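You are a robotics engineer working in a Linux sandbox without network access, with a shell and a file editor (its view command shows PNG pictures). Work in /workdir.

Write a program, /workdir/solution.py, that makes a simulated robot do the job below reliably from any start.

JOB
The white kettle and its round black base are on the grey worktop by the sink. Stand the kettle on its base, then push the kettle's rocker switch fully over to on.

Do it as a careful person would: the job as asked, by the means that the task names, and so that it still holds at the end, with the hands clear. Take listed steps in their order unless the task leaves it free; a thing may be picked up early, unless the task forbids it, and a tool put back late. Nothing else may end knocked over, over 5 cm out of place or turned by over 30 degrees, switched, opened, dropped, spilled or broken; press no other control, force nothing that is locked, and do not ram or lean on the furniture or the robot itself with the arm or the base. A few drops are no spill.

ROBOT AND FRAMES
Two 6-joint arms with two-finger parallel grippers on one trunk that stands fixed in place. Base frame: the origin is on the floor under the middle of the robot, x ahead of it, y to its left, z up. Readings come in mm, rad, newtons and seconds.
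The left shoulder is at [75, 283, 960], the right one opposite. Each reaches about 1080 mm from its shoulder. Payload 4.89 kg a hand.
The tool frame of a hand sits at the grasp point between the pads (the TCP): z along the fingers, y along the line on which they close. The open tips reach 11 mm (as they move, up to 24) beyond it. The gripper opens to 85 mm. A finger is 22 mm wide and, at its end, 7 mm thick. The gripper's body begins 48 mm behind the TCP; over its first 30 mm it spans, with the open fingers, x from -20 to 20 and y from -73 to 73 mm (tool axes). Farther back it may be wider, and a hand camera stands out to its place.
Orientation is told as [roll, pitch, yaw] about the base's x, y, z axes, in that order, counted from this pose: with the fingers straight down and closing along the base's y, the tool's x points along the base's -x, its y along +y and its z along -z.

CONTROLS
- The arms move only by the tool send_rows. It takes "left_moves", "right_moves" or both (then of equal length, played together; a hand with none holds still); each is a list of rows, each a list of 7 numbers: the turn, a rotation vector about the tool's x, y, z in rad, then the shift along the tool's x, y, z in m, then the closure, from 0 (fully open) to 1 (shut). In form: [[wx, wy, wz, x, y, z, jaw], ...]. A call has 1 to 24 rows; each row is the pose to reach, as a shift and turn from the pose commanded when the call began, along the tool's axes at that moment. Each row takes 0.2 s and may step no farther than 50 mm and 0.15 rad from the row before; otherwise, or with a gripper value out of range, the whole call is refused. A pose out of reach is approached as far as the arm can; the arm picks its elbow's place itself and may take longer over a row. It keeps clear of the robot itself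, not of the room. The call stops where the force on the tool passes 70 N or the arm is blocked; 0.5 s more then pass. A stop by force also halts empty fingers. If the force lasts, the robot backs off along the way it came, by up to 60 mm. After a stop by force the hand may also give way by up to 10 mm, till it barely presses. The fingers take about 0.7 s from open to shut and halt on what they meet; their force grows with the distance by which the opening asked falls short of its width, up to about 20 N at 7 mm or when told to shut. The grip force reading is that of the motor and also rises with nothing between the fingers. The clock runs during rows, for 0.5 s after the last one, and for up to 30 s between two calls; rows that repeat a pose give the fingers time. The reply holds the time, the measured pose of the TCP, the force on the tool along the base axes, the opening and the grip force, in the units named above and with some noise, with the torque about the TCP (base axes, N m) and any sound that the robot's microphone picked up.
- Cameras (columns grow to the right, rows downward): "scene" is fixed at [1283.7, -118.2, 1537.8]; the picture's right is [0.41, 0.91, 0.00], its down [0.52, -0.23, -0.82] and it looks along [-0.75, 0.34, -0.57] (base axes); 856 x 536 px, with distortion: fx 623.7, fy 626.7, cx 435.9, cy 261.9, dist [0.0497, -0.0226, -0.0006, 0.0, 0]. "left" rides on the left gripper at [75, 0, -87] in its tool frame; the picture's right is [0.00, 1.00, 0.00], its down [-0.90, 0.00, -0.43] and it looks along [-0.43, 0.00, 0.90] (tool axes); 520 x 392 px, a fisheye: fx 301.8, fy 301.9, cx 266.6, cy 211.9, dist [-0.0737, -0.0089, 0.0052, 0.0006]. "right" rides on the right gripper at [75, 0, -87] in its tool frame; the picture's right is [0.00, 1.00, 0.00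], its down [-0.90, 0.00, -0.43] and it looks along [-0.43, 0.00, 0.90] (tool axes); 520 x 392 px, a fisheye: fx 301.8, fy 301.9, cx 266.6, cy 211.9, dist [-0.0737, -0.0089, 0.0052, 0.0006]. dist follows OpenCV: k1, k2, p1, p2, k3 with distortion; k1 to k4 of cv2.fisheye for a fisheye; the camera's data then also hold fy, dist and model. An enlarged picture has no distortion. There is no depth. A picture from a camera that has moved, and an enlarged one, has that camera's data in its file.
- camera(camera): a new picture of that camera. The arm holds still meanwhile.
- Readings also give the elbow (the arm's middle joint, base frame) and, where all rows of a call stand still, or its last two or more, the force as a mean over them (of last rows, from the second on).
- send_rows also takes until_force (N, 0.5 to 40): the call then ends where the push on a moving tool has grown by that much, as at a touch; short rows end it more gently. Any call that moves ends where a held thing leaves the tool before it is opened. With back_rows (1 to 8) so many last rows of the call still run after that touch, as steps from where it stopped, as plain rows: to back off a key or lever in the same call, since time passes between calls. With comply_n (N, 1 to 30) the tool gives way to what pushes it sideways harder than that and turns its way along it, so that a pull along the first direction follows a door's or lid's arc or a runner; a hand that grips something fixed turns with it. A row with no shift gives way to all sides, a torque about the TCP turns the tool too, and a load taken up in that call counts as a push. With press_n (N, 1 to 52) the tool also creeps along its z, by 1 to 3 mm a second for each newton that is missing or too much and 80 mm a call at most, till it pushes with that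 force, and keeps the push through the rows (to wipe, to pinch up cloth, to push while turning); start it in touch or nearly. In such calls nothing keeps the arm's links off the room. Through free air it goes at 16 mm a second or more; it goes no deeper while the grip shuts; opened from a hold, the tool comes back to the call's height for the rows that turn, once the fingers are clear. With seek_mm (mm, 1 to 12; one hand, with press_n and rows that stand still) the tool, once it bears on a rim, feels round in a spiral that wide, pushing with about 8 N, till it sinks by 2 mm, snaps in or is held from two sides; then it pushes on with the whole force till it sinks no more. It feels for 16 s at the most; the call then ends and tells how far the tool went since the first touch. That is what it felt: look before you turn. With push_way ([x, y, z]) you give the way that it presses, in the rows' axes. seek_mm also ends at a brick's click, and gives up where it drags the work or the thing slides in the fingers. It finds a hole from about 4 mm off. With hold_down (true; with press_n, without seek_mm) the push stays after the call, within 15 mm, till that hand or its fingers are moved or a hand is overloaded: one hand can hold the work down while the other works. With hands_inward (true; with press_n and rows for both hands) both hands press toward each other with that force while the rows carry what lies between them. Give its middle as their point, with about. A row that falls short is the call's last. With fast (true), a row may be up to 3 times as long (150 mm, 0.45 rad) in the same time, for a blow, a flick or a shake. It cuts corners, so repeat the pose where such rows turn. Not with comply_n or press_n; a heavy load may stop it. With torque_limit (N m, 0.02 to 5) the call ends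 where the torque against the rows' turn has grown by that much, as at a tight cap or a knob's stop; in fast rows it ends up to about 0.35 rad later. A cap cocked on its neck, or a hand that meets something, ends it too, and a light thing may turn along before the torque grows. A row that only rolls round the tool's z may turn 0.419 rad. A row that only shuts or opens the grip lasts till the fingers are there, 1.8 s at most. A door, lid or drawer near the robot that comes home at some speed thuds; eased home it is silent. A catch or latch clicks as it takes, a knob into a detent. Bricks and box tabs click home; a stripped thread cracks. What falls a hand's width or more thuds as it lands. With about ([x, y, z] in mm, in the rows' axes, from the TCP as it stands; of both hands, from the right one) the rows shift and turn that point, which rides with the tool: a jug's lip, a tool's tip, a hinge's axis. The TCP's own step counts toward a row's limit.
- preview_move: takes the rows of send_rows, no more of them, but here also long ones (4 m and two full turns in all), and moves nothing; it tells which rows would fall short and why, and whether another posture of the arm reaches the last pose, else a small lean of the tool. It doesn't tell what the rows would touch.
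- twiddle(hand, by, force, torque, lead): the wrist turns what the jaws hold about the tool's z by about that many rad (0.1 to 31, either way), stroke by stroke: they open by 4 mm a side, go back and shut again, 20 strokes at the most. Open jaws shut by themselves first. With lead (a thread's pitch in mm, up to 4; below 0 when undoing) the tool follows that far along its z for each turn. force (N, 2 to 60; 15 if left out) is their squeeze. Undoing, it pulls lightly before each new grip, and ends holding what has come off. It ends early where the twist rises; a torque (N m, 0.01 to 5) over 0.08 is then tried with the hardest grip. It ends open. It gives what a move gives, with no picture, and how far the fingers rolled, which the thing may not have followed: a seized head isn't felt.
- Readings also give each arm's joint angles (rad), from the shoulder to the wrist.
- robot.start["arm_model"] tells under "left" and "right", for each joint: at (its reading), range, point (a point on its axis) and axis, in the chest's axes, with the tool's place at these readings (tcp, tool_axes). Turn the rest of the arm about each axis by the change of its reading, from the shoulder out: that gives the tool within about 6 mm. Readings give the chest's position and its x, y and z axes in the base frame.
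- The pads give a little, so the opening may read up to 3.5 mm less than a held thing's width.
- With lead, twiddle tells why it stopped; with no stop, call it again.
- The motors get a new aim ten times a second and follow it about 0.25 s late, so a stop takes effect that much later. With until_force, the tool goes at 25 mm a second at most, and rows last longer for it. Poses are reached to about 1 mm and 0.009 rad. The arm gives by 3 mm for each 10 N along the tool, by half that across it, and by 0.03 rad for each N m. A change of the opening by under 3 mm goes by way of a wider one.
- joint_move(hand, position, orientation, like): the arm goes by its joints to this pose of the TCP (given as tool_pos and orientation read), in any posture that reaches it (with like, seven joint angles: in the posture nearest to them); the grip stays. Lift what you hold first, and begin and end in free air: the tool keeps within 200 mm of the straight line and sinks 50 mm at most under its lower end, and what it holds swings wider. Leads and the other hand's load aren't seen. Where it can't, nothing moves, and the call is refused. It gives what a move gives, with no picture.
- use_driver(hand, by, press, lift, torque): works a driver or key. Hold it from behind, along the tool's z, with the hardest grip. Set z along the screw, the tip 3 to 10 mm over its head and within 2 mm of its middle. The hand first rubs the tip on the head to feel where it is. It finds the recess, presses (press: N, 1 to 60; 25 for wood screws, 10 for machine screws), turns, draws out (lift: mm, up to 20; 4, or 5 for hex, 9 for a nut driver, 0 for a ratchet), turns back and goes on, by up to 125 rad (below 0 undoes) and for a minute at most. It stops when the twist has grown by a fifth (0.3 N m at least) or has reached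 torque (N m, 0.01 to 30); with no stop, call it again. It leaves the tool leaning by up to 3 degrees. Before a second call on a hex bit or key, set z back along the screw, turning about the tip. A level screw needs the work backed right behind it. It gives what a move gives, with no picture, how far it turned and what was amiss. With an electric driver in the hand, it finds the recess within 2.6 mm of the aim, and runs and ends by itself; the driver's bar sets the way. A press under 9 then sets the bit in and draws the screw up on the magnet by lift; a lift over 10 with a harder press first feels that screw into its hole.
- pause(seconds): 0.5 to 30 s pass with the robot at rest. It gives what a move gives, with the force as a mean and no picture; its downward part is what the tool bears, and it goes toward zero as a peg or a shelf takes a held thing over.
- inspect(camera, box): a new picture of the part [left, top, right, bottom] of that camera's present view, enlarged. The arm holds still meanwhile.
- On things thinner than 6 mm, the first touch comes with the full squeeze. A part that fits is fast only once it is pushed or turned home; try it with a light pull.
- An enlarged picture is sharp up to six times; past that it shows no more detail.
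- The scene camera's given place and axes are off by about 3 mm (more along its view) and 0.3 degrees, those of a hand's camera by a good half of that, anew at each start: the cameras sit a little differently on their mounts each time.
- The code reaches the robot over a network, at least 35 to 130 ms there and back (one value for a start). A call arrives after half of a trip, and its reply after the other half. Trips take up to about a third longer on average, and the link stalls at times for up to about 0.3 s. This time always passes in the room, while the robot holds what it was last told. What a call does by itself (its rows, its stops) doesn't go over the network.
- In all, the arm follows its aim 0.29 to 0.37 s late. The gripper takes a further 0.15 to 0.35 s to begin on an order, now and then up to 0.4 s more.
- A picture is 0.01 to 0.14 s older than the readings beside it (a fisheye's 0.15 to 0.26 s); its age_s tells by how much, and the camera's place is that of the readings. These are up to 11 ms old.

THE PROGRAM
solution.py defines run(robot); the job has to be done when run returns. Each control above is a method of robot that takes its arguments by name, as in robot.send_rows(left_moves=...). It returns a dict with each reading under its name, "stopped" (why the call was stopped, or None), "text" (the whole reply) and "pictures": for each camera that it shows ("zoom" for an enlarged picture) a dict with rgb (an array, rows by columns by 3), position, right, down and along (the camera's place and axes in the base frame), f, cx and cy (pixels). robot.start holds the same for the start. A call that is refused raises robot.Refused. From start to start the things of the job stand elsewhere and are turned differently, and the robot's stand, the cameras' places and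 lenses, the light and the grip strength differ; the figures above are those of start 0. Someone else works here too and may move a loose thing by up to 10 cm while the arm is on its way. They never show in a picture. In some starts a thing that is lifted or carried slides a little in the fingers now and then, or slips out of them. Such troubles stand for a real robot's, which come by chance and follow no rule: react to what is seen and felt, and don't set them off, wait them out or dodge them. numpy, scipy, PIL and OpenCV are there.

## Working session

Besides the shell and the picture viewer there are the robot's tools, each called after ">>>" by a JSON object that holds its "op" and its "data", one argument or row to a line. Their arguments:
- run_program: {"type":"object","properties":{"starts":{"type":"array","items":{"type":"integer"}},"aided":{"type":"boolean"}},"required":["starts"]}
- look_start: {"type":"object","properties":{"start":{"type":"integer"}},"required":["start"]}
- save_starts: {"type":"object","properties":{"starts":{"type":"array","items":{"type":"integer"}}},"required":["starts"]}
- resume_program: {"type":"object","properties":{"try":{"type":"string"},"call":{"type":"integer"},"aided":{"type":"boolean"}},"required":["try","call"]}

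Start 0 reads:
time_s: 0.0
left_tool_pos: [454.1, 328.7, 1268.6]
left_orientation: [0.0, 0.0, 0.0]
left_ft_force: [0.2, -0.2, -0.5]
left_wrist_torque: [0.01, -0.01, 0.02]
left_finger_gap: 85.2
left_finger_force: 0.0
left_joint angles: [-0.11, -0.204, 0.0, 1.426, 1.22, 1.571, -0.11]
left_elbow: [-25.2, 404.7, 1376.8]
right_tool_pos: [381.8, -68.7, 1237.6]
right_orientation: [0.0, 0.0, 0.0]
right_ft_force: [0.5, 0.3, 0.8]
right_wrist_torque: [0.01, 0.02, 0.02]
right_finger_gap: 85.0
right_finger_force: 0.0
right_joint angles: [0.545, -0.054, 0.0, 1.381, 1.326, 1.571, 0.545]
right_elbow: [40.2, -422.9, 1383.3]
chest position: [0.1, -0.0, 960.0]
chest axes: [[1.0, 0.0, 0.0], [0.0, 1.0, 0.0], [0.0, 0.0, 1.0]]
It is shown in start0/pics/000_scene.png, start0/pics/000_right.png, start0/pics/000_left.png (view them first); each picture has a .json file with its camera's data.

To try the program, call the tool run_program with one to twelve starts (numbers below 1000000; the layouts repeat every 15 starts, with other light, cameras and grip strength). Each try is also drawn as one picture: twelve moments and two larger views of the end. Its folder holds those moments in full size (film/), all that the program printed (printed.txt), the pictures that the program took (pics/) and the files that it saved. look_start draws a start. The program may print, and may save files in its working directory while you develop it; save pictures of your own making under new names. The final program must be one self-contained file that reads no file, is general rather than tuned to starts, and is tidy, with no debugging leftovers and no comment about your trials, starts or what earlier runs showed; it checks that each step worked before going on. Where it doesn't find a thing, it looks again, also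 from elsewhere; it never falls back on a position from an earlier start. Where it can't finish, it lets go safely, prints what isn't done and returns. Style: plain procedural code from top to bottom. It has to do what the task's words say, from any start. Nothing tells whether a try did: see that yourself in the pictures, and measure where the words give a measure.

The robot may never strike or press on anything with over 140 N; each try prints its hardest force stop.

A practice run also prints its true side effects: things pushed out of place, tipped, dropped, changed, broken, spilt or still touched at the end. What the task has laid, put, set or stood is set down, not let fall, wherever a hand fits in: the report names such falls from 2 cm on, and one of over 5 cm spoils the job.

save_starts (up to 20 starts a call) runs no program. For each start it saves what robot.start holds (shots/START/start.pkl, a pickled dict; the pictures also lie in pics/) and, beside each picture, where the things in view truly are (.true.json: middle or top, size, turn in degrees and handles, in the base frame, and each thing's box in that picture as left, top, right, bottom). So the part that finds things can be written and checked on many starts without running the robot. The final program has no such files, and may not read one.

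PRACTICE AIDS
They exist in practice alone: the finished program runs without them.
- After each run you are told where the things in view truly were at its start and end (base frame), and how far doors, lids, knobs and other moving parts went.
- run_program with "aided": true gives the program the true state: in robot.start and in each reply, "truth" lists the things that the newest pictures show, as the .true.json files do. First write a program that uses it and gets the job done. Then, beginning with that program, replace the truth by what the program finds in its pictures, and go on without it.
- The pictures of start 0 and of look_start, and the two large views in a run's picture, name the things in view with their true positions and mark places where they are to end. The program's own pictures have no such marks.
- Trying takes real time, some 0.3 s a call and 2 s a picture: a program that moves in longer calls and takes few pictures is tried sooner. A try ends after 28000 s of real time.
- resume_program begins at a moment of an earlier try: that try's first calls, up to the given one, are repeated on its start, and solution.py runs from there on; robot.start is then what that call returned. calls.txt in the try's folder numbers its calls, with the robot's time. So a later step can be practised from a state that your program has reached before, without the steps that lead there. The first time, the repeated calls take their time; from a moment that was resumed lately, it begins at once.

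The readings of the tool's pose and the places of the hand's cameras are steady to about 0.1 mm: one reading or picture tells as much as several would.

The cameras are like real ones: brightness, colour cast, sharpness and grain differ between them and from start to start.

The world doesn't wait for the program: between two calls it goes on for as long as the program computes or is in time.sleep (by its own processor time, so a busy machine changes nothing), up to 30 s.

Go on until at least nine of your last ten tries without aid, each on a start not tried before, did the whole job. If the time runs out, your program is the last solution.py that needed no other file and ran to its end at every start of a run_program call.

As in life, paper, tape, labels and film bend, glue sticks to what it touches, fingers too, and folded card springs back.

```bash
cd /workdir; ls -laR . | head -50; nproc; free -g; python3 -c "import cv2, scipy, numpy, sys; print(cv2.__version__, scipy.__version__, numpy.__version__, sys.version)"; pip list 2>/dev/null
```

```text
.:
total 16
drwxr-xr-x  4 agent agent 4096 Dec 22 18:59 .
drwxr-xr-x 22 root  root  4096 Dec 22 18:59 ..
drwxr-xr-x  2 agent agent 4096 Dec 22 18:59 pics
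drwxr-xr-x  3 agent agent 4096 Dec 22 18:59 start0

./pics:
total 8
drwxr-xr-x 2 agent agent 4096 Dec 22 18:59 .
drwxr-xr-x 4 agent agent 4096 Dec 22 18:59 ..

./start0:
total 12
drwxr-xr-x 3 agent agent 4096 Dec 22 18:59 .
drwxr-xr-x 4 agent agent 4096 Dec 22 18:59 ..
drwxr-xr-x 2 agent agent 4096 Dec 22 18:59 pics

./start0/pics:
total 1248
drwxr-xr-x 2 agent agent   4096 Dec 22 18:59 .
drwxr-xr-x 3 agent agent   4096 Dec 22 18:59 ..
-rw-r--r-- 1 agent agent    271 Jan  1  1970 000_left.json
-rw-r--r-- 1 agent agent 307890 Jan  1  1970 000_left.png
-rw-r--r-- 1 agent agent    271 Jan  1  1970 000_right.json
-rw-r--r-- 1 agent agent 272694 Jan  1  1970 000_right.png
-rw-r--r-- 1 agent agent    272 Jan  1  1970 000_scene.json
-rw-r--r-- 1 agent agent 667882 Jan  1  1970 000_scene.png
2
               total        used        free      shared  buff/cache   available
Mem:               3           0           3           0           0           3
Swap:              0           0           0
4.12.0 1.16.1 2.3.5 3.13.15 (main, Aug  5 2026, 12:25:43) [GCC 15.3.0]
```

View /workdir/start0/pics/000_scene.png

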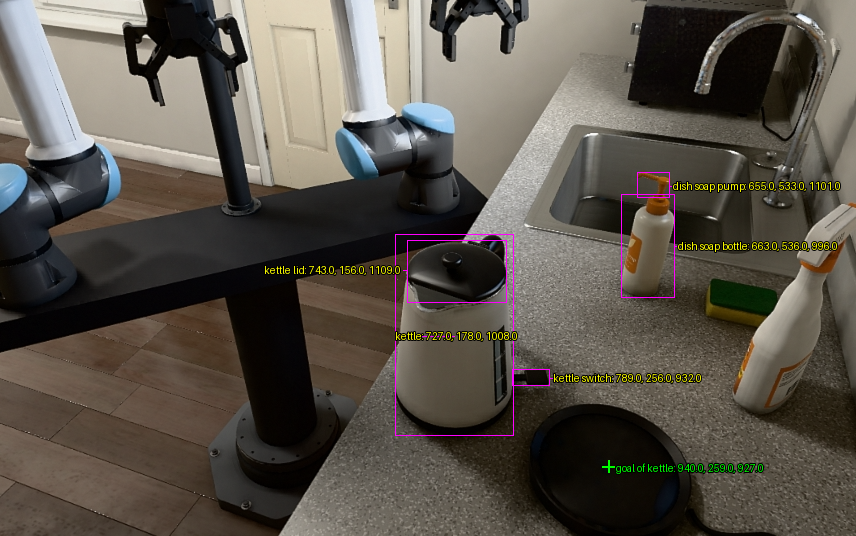

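View /workdir/start0/pics/000_right.png

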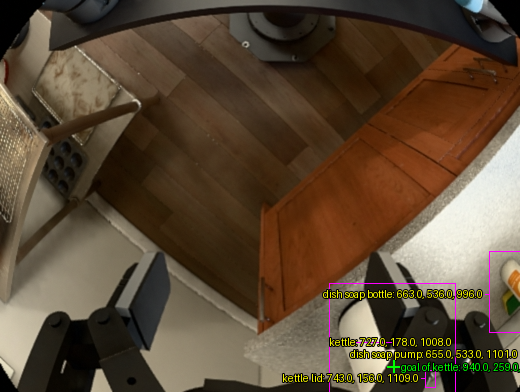

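View /workdir/start0/pics/000_left.png

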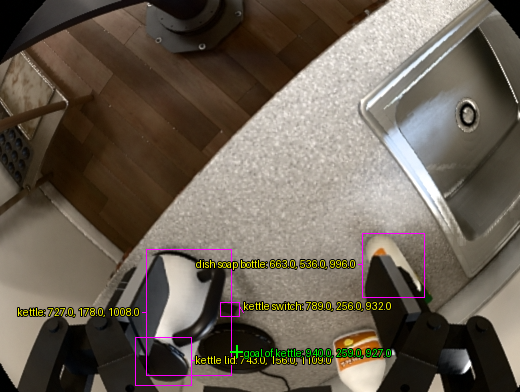

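>>> {"op": "save_starts", "data": {
  "starts": [0,1,2,3,4,5,6,7,8,9,10,11,12,13,14]
}}

```text
shots/0: start.pkl, pics/000_scene.true.json, pics/000_right.true.json, pics/000_left.true.json
shots/1: start.pkl, pics/000_scene.true.json, pics/000_right.true.json, pics/000_left.true.json
shots/2: start.pkl, pics/000_scene.true.json, pics/000_right.true.json, pics/000_left.true.json
shots/3: start.pkl, pics/000_scene.true.json, pics/000_right.true.json, pics/000_left.true.json
shots/4: start.pkl, pics/000_scene.true.json, pics/000_right.true.json, pics/000_left.true.json
shots/5: start.pkl, pics/000_scene.true.json, pics/000_right.true.json, pics/000_left.true.json
shots/6: start.pkl, pics/000_scene.true.json, pics/000_right.true.json, pics/000_left.true.json
shots/7: start.pkl, pics/000_scene.true.json, pics/000_right.true.json, pics/000_left.true.json
shots/8: start.pkl, pics/000_scene.true.json, pics/000_right.true.json, pics/000_left.true.json
shots/9: start.pkl, pics/000_scene.true.json, pics/000_right.true.json, pics/000_left.true.json
shots/10: start.pkl, pics/000_scene.true.json, pics/000_right.true.json, pics/000_left.true.json
shots/11: start.pkl, pics/000_scene.true.json, pics/000_right.true.json, pics/000_left.true.json
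shots/12: start.pkl, pics/000_scene.true.json, pics/000_right.true.json, pics/000_left.true.json
shots/13: start.pkl, pics/000_scene.true.json, pics/000_right.true.json, pics/000_left.true.json
shots/14: start.pkl, pics/000_scene.true.json, pics/000_right.true.json, pics/000_left.true.json
```

```bash
cd /workdir; cat start0/pics/*.json; ls -R shots | head -30
```

```text
{"position": [378.1, 329.5, 1356.0], "right": [-0.0014, 1.0, -0.0004], "down": [0.9023, 0.0014, 0.4311], "along": [0.4311, 0.0003, -0.9023], "f": 301.8, "cx": 266.6, "cy": 211.9, "fy": 301.9, "dist": [-0.0737, -0.0089, 0.0052, 0.0006], "model": "fisheye", "age_s": 0.178}{"position": [307.4, -69.2, 1323.8], "right": [-0.0016, 1.0, -0.0003], "down": [0.9022, 0.0016, 0.4312], "along": [0.4312, 0.0004, -0.9022], "f": 301.8, "cx": 266.6, "cy": 211.9, "fy": 301.9, "dist": [-0.0737, -0.0089, 0.0052, 0.0006], "model": "fisheye", "age_s": 0.209}{"position": [1283.7, -118.2, 1537.8], "right": [0.413, 0.9107, 0.0], "down": [0.5156, -0.2338, -0.8243], "along": [-0.7507, 0.3405, -0.5661], "f": 623.7, "cx": 435.9, "cy": 261.9, "fy": 626.7, "dist": [0.0497, -0.0226, -0.0006, 0.0, 0], "model": "radial", "age_s": 0.061}shots:
0
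1
10
11
12
13
14
2
3
4
5
6
7
8
9

shots/0:
pics
start.pkl

shots/0/pics:
000_left.json
000_left.png
000_left.true.json
000_right.json
000_right.png
000_right.true.json
000_scene.json
000_scene.png
```

```bash
cd /workdir; python3 - <<'E'
import pickle, json, numpy as np
s=pickle.load(open('shots/0/start.pkl','rb'))
for k,v in s.items():
    if k=='pictures':
        for c,p in v.items(): print(c,{a:(b.shape if a=='rgb' else b) for a,b in p.items()})
    else: print(k,repr(v))
print(open('shots/0/pics/000_scene.true.json').read())
E
```

```text
stopped None
text 'time_s: 0.0\nleft_tool_pos: [454.1, 328.7, 1268.6]\nleft_orientation: [0.0, 0.0, 0.0]\nleft_ft_force: [0.2, -0.2, -0.5]\nleft_wrist_torque: [0.01, -0.01, 0.02]\nleft_finger_gap: 85.2\nleft_finger_force: 0.0\nleft_joint angles: [-0.11, -0.204, 0.0, 1.426, 1.22, 1.571, -0.11]\nleft_elbow: [-25.2, 404.7, 1376.8]\nright_tool_pos: [381.8, -68.7, 1237.6]\nright_orientation: [0.0, 0.0, 0.0]\nright_ft_force: [0.5, 0.3, 0.8]\nright_wrist_torque: [0.01, 0.02, 0.02]\nright_finger_gap: 85.0\nright_finger_force: 0.0\nright_joint angles: [0.545, -0.054, 0.0, 1.381, 1.326, 1.571, 0.545]\nright_elbow: [40.2, -422.9, 1383.3]\nchest position: [0.1, -0.0, 960.0]\nchest axes: [[1.0, 0.0, 0.0], [0.0, 1.0, 0.0], [0.0, 0.0, 1.0]]'
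time_s 0.0
left_tool_pos [454.1, 328.7, 1268.6]
left_orientation [0.0, 0.0, 0.0]
left_ft_force [0.2, -0.2, -0.5]
left_wrist_torque [0.01, -0.01, 0.02]
left_finger_gap 85.2
left_finger_force 0.0
left_joint angles [-0.11, -0.204, 0.0, 1.426, 1.22, 1.571, -0.11]
left_elbow [-25.2, 404.7, 1376.8]
right_tool_pos [381.8, -68.7, 1237.6]
right_orientation [0.0, 0.0, 0.0]
right_ft_force [0.5, 0.3, 0.8]
right_wrist_torque [0.01, 0.02, 0.02]
right_finger_gap 85.0
right_finger_force 0.0
right_joint angles [0.545, -0.054, 0.0, 1.381, 1.326, 1.571, 0.545]
right_elbow [40.2, -422.9, 1383.3]
chest position [0.1, -0.0, 960.0]
chest axes [[1.0, 0.0, 0.0], [0.0, 1.0, 0.0], [0.0, 0.0, 1.0]]
scene {'position': array([1283.7, -118.2, 1537.8]), 'right': array([0.413 , 0.9107, 0.    ]), 'down': array([ 0.5156, -0.2338, -0.8243]), 'along': array([-0.7507,  0.3405, -0.5661]), 'f': 623.7, 'cx': 435.9, 'cy': 261.9, 'fy': 626.7, 'dist': array([ 0.0497, -0.0226, -0.0006,  0.    ,  0.    ]), 'model': 'radial', 'age_s': 0.061, 'rgb': (536, 856, 3)}
right {'position': array([ 307.4,  -69.2, 1323.8]), 'right': array([-1.6e-03,  1.0e+00, -3.0e-04]), 'down': array([0.9022, 0.0016, 0.4312]), 'along': array([ 4.312e-01,  4.000e-04, -9.022e-01]), 'f': 301.8, 'cx': 266.6, 'cy': 211.9, 'fy': 301.9, 'dist': array([-0.0737, -0.0089,  0.0052,  0.0006]), 'model': 'fisheye', 'age_s': 0.209, 'rgb': (392, 520, 3)}
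left {'position': array([ 378.1,  329.5, 1356. ]), 'right': array([-1.4e-03,  1.0e+00, -4.0e-04]), 'down': array([0.9023, 0.0014, 0.4311]), 'along': array([ 4.311e-01,  3.000e-04, -9.023e-01]), 'f': 301.8, 'cx': 266.6, 'cy': 211.9, 'fy': 301.9, 'dist': array([-0.0737, -0.0089,  0.0052,  0.0006]), 'model': 'fisheye', 'age_s': 0.178, 'rgb': (392, 520, 3)}
arm_model {'left': {'at': [-0.10996, -0.20508, 0.0, 1.42524, 1.22016, 1.5708, -0.11013], 'range': [[-2.96706, 2.96706], [-1.65806, 1.95477], [0.0, 0.0], [0.03491, 2.86234], [-1.15192, 4.76475], [-2.96706, 2.96706], [-3.05433, 3.05433]], 'point': [[60.0, 420.0, 0.0], [75.1, 282.8, 0.0], [75.1, 282.8, 0.0], [-25.2, 403.6, 416.1], [340.7, 443.9, 550.8], [354.6, 317.7, 550.8], [454.0, 328.7, 450.8]], 'axis': [[0.0, 0.0, -1.0], [-0.1097, 0.994, 0.0], [0.0, 0.0, 0.0], [-0.1097, 0.994, 0.0], [0.1097, -0.994, 0.0], [0.994, 0.1097, 0.0001], [-0.0001, 0.0, 1.0]], 'slides': [False, False, False, False, False, False, False], 'tcp': [454.0, 328.7, 308.7], 'tool_axes': [[-1.0, 0.0003, -0.0001], [0.0003, 1.0, 0.0], [0.0001, 0.0, -1.0]]}, 'right': {'at': [0.54402, -0.05411, 0.0, 1.37986, 1.32593, 1.5708, 0.54402], 'range': [[-2.96706, 2.96706], [-1.65806, 1.95477], [0.0, 0.0], [0.03491, 2.86234], [-1.15192, 4.76475], [-2.96706, 2.96706], [-3.05433, 3.05433]], 'point': [[60.0, -420.0, 0.0], [-11.4, -301.9, 0.0], [-11.4, -301.9, 0.0], [36.7, -425.9, 424.4], [362.1, -229.1, 519.5], [296.3, -120.4, 519.5], [381.9, -68.6, 419.5]], 'axis': [[0.0, 0.0, 1.0], [-0.5176, 0.8556, 0.0], [0.0, 0.0, 0.0], [-0.5176, 0.8556, 0.0], [0.5176, -0.8556, 0.0], [-0.8556, -0.5176, -0.0002], [0.0001, 0.0001, -1.0]], 'slides': [False, False, False, False, False, False, False], 'tcp': [381.9, -68.6, 277.5], 'tool_axes': [[-1.0, 0.0, -0.0001], [0.0, 1.0, 0.0001], [0.0001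, 0.0001, -1.0]]}}
{"time_s": 0.0, "things": [{"name": "kettle", "centre": [727.0, 178.0, 1008.0], "size": [219.0, 156.0, 196.0], "yaw": 127.0, "tilt": 0, "foot_top_z": [910.0, 1106.0], "handles": [[670.0, 253.0, 1023.0]], "box": [395, 234, 513, 435]}, {"name": "kettle base", "top": [940.0, 259.0, 927.0], "size": [20.0, 20.0], "yaw": -135.0}, {"name": "kettle switch", "centre": [789.0, 256.0, 932.0], "handles": [[791.0, 261.0, 936.0]], "moves": "turns", "axis": [-0.92, 0.39, 0.0], "pivot": [774.0, 220.0, 932.0], "now": -0.0, "shut_open": [0.0, 14.0], "box": [512, 369, 549, 385]}, {"name": "dish soap pump", "centre": [655.0, 533.0, 1101.0], "moves": "slides", "axis": [0.0, 0.0, -1.0], "now": -0.0, "shut_open": [0.0, 12.0], "box": [637, 172, 669, 197]}, {"name": "kettle lid", "centre": [743.0, 156.0, 1109.0], "handles": [[754.0, 143.0, 1132.0]], "moves": "turns", "axis": [-0.8, -0.6, 0.0], "pivot": [709.0, 202.0, 1109.0], "now": -0.0, "shut_open": [0.0, 82.0], "box": [407, 240, 506, 302]}, {"name": "dish soap bottle", "centre": [663.0, 536.0, 996.0], "size": [58.0, 58.0, 171.0], "yaw": -20.0, "tilt": 0, "foot_top_z": [910.0, 1081.0], "box": [621, 194, 674, 297]}]}
```

```bash
cd /workdir; mkdir -p dev; python3 - <<'E'
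import pickle, json, numpy as np, cv2
ims=[]
for i in range(15):
    s=pickle.load(open(f'shots/{i}/start.pkl','rb'))
    im=s['pictures']['scene']['rgb'][:,:,::-1].copy()
    cv2.putText(im,str(i),(10,40),0,1.3,(0,255,0),3)
    ims.append(im)
    print(i,im.shape,s['pictures']['scene']['position'],s['pictures']['scene']['along'],s['left_tool_pos'],s['right_tool_pos'], s['chest position'])
ims.append(np.zeros_like(ims[0]))
for k in range(4):
    a=ims[4*k:4*k+4]
    cv2.imwrite(f'dev/m{k}.png',np.vstack([np.hstack(a[:2]),np.hstack(a[2:])]))
E
```

```text
0 (536, 856, 3) [1283.7 -118.2 1537.8] [-0.7507  0.3405 -0.5661] [454.1, 328.7, 1268.6] [381.8, -68.7, 1237.6] [0.1, -0.0, 960.0]
1 (536, 856, 3) [1525.5 -106.3 1923. ] [-0.6703  0.2334 -0.7044] [414.2, 377.8, 1225.4] [387.5, 20.7, 1204.4] [0.1, -0.0, 959.9]
2 (536, 856, 3) [1070.8 -282.4 1662.1] [-0.5006  0.5403 -0.6764] [536.1, 384.2, 1211.6] [385.1, -47.3, 1209.1] [-0.0, -0.0, 960.2]
3 (536, 856, 3) [ 659.6  911.3 1635.3] [-0.0319 -0.7691 -0.6384] [385.1, 407.6, 1256.2] [387.5, 18.7, 1209.3] [0.0, 0.1, 960.3]
4 (536, 856, 3) [ 526.  -539.4 1591.5] [ 0.0832  0.8485 -0.5227] [391.4, 268.1, 1293.9] [378.5, -85.1, 1259.7] [-0.1, 0.1, 960.0]
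5 (536, 856, 3) [1005.7 -471.3 1543.4] [-0.4582  0.7175 -0.5246] [467.8, 308.8, 1218.8] [459.1, -118.2, 1223.3] [-0.2, -0.1, 960.1]
6 (536, 856, 3) [ 242.8 -533.8 2003.4] [ 0.4147  0.6038 -0.6808] [484.0, 282.6, 1219.6] [383.2, -61.4, 1269.7] [-0.1, 0.1, 959.9]
7 (536, 856, 3) [1159.3 -204.6 1702.6] [-0.5843  0.391  -0.7112] [422.0, 217.1, 1273.8] [453.1, -139.7, 1233.7] [0.1, -0.1, 960.0]
8 (536, 856, 3) [ 695.1 -381.9 1770.7] [-0.0219  0.7074 -0.7065] [452.9, 492.4, 1257.0] [388.0, -9.5, 1192.5] [-0.1, -0.1, 960.0]
9 (536, 856, 3) [ 813.8  602.  1839.1] [-0.2179 -0.7587 -0.614 ] [387.2, -27.6, 1206.7] [418.2, -372.7, 1281.1] [0.2, -0.1, 960.2]
10 (536, 856, 3) [1370.7 -176.2 1941. ] [-0.6382  0.3128 -0.7034] [398.4, 506.2, 1295.3] [387.2, -28.0, 1209.7] [-0.3, 0.0, 960.1]
11 (536, 856, 3) [1101.2  258.5 1802.1] [-0.5063  0.0226 -0.8621] [500.5, 492.6, 1234.2] [383.8, 56.6, 1196.6] [0.3, 0.1, 960.1]
12 (536, 856, 3) [ 648.1  826.2 1734. ] [ 0.0231 -0.7023 -0.7115] [401.2, 391.4, 1257.0] [387.7, 19.2, 1228.3] [-0.1, 0.0, 959.8]
13 (536, 856, 3) [ 385.3  618.8 1794.6] [ 0.4543 -0.5243 -0.7202] [412.5, 234.1, 1268.4] [445.0, -164.0, 1231.8] [-0.1, -0.1, 960.0]
14 (536, 856, 3) [ 984.2 -119.  1771.3] [-0.4531  0.4758 -0.7539] [340.1, 445.6, 1279.0] [387.8, 16.2, 1233.5] [-0.1, 0.0, 960.1]
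```

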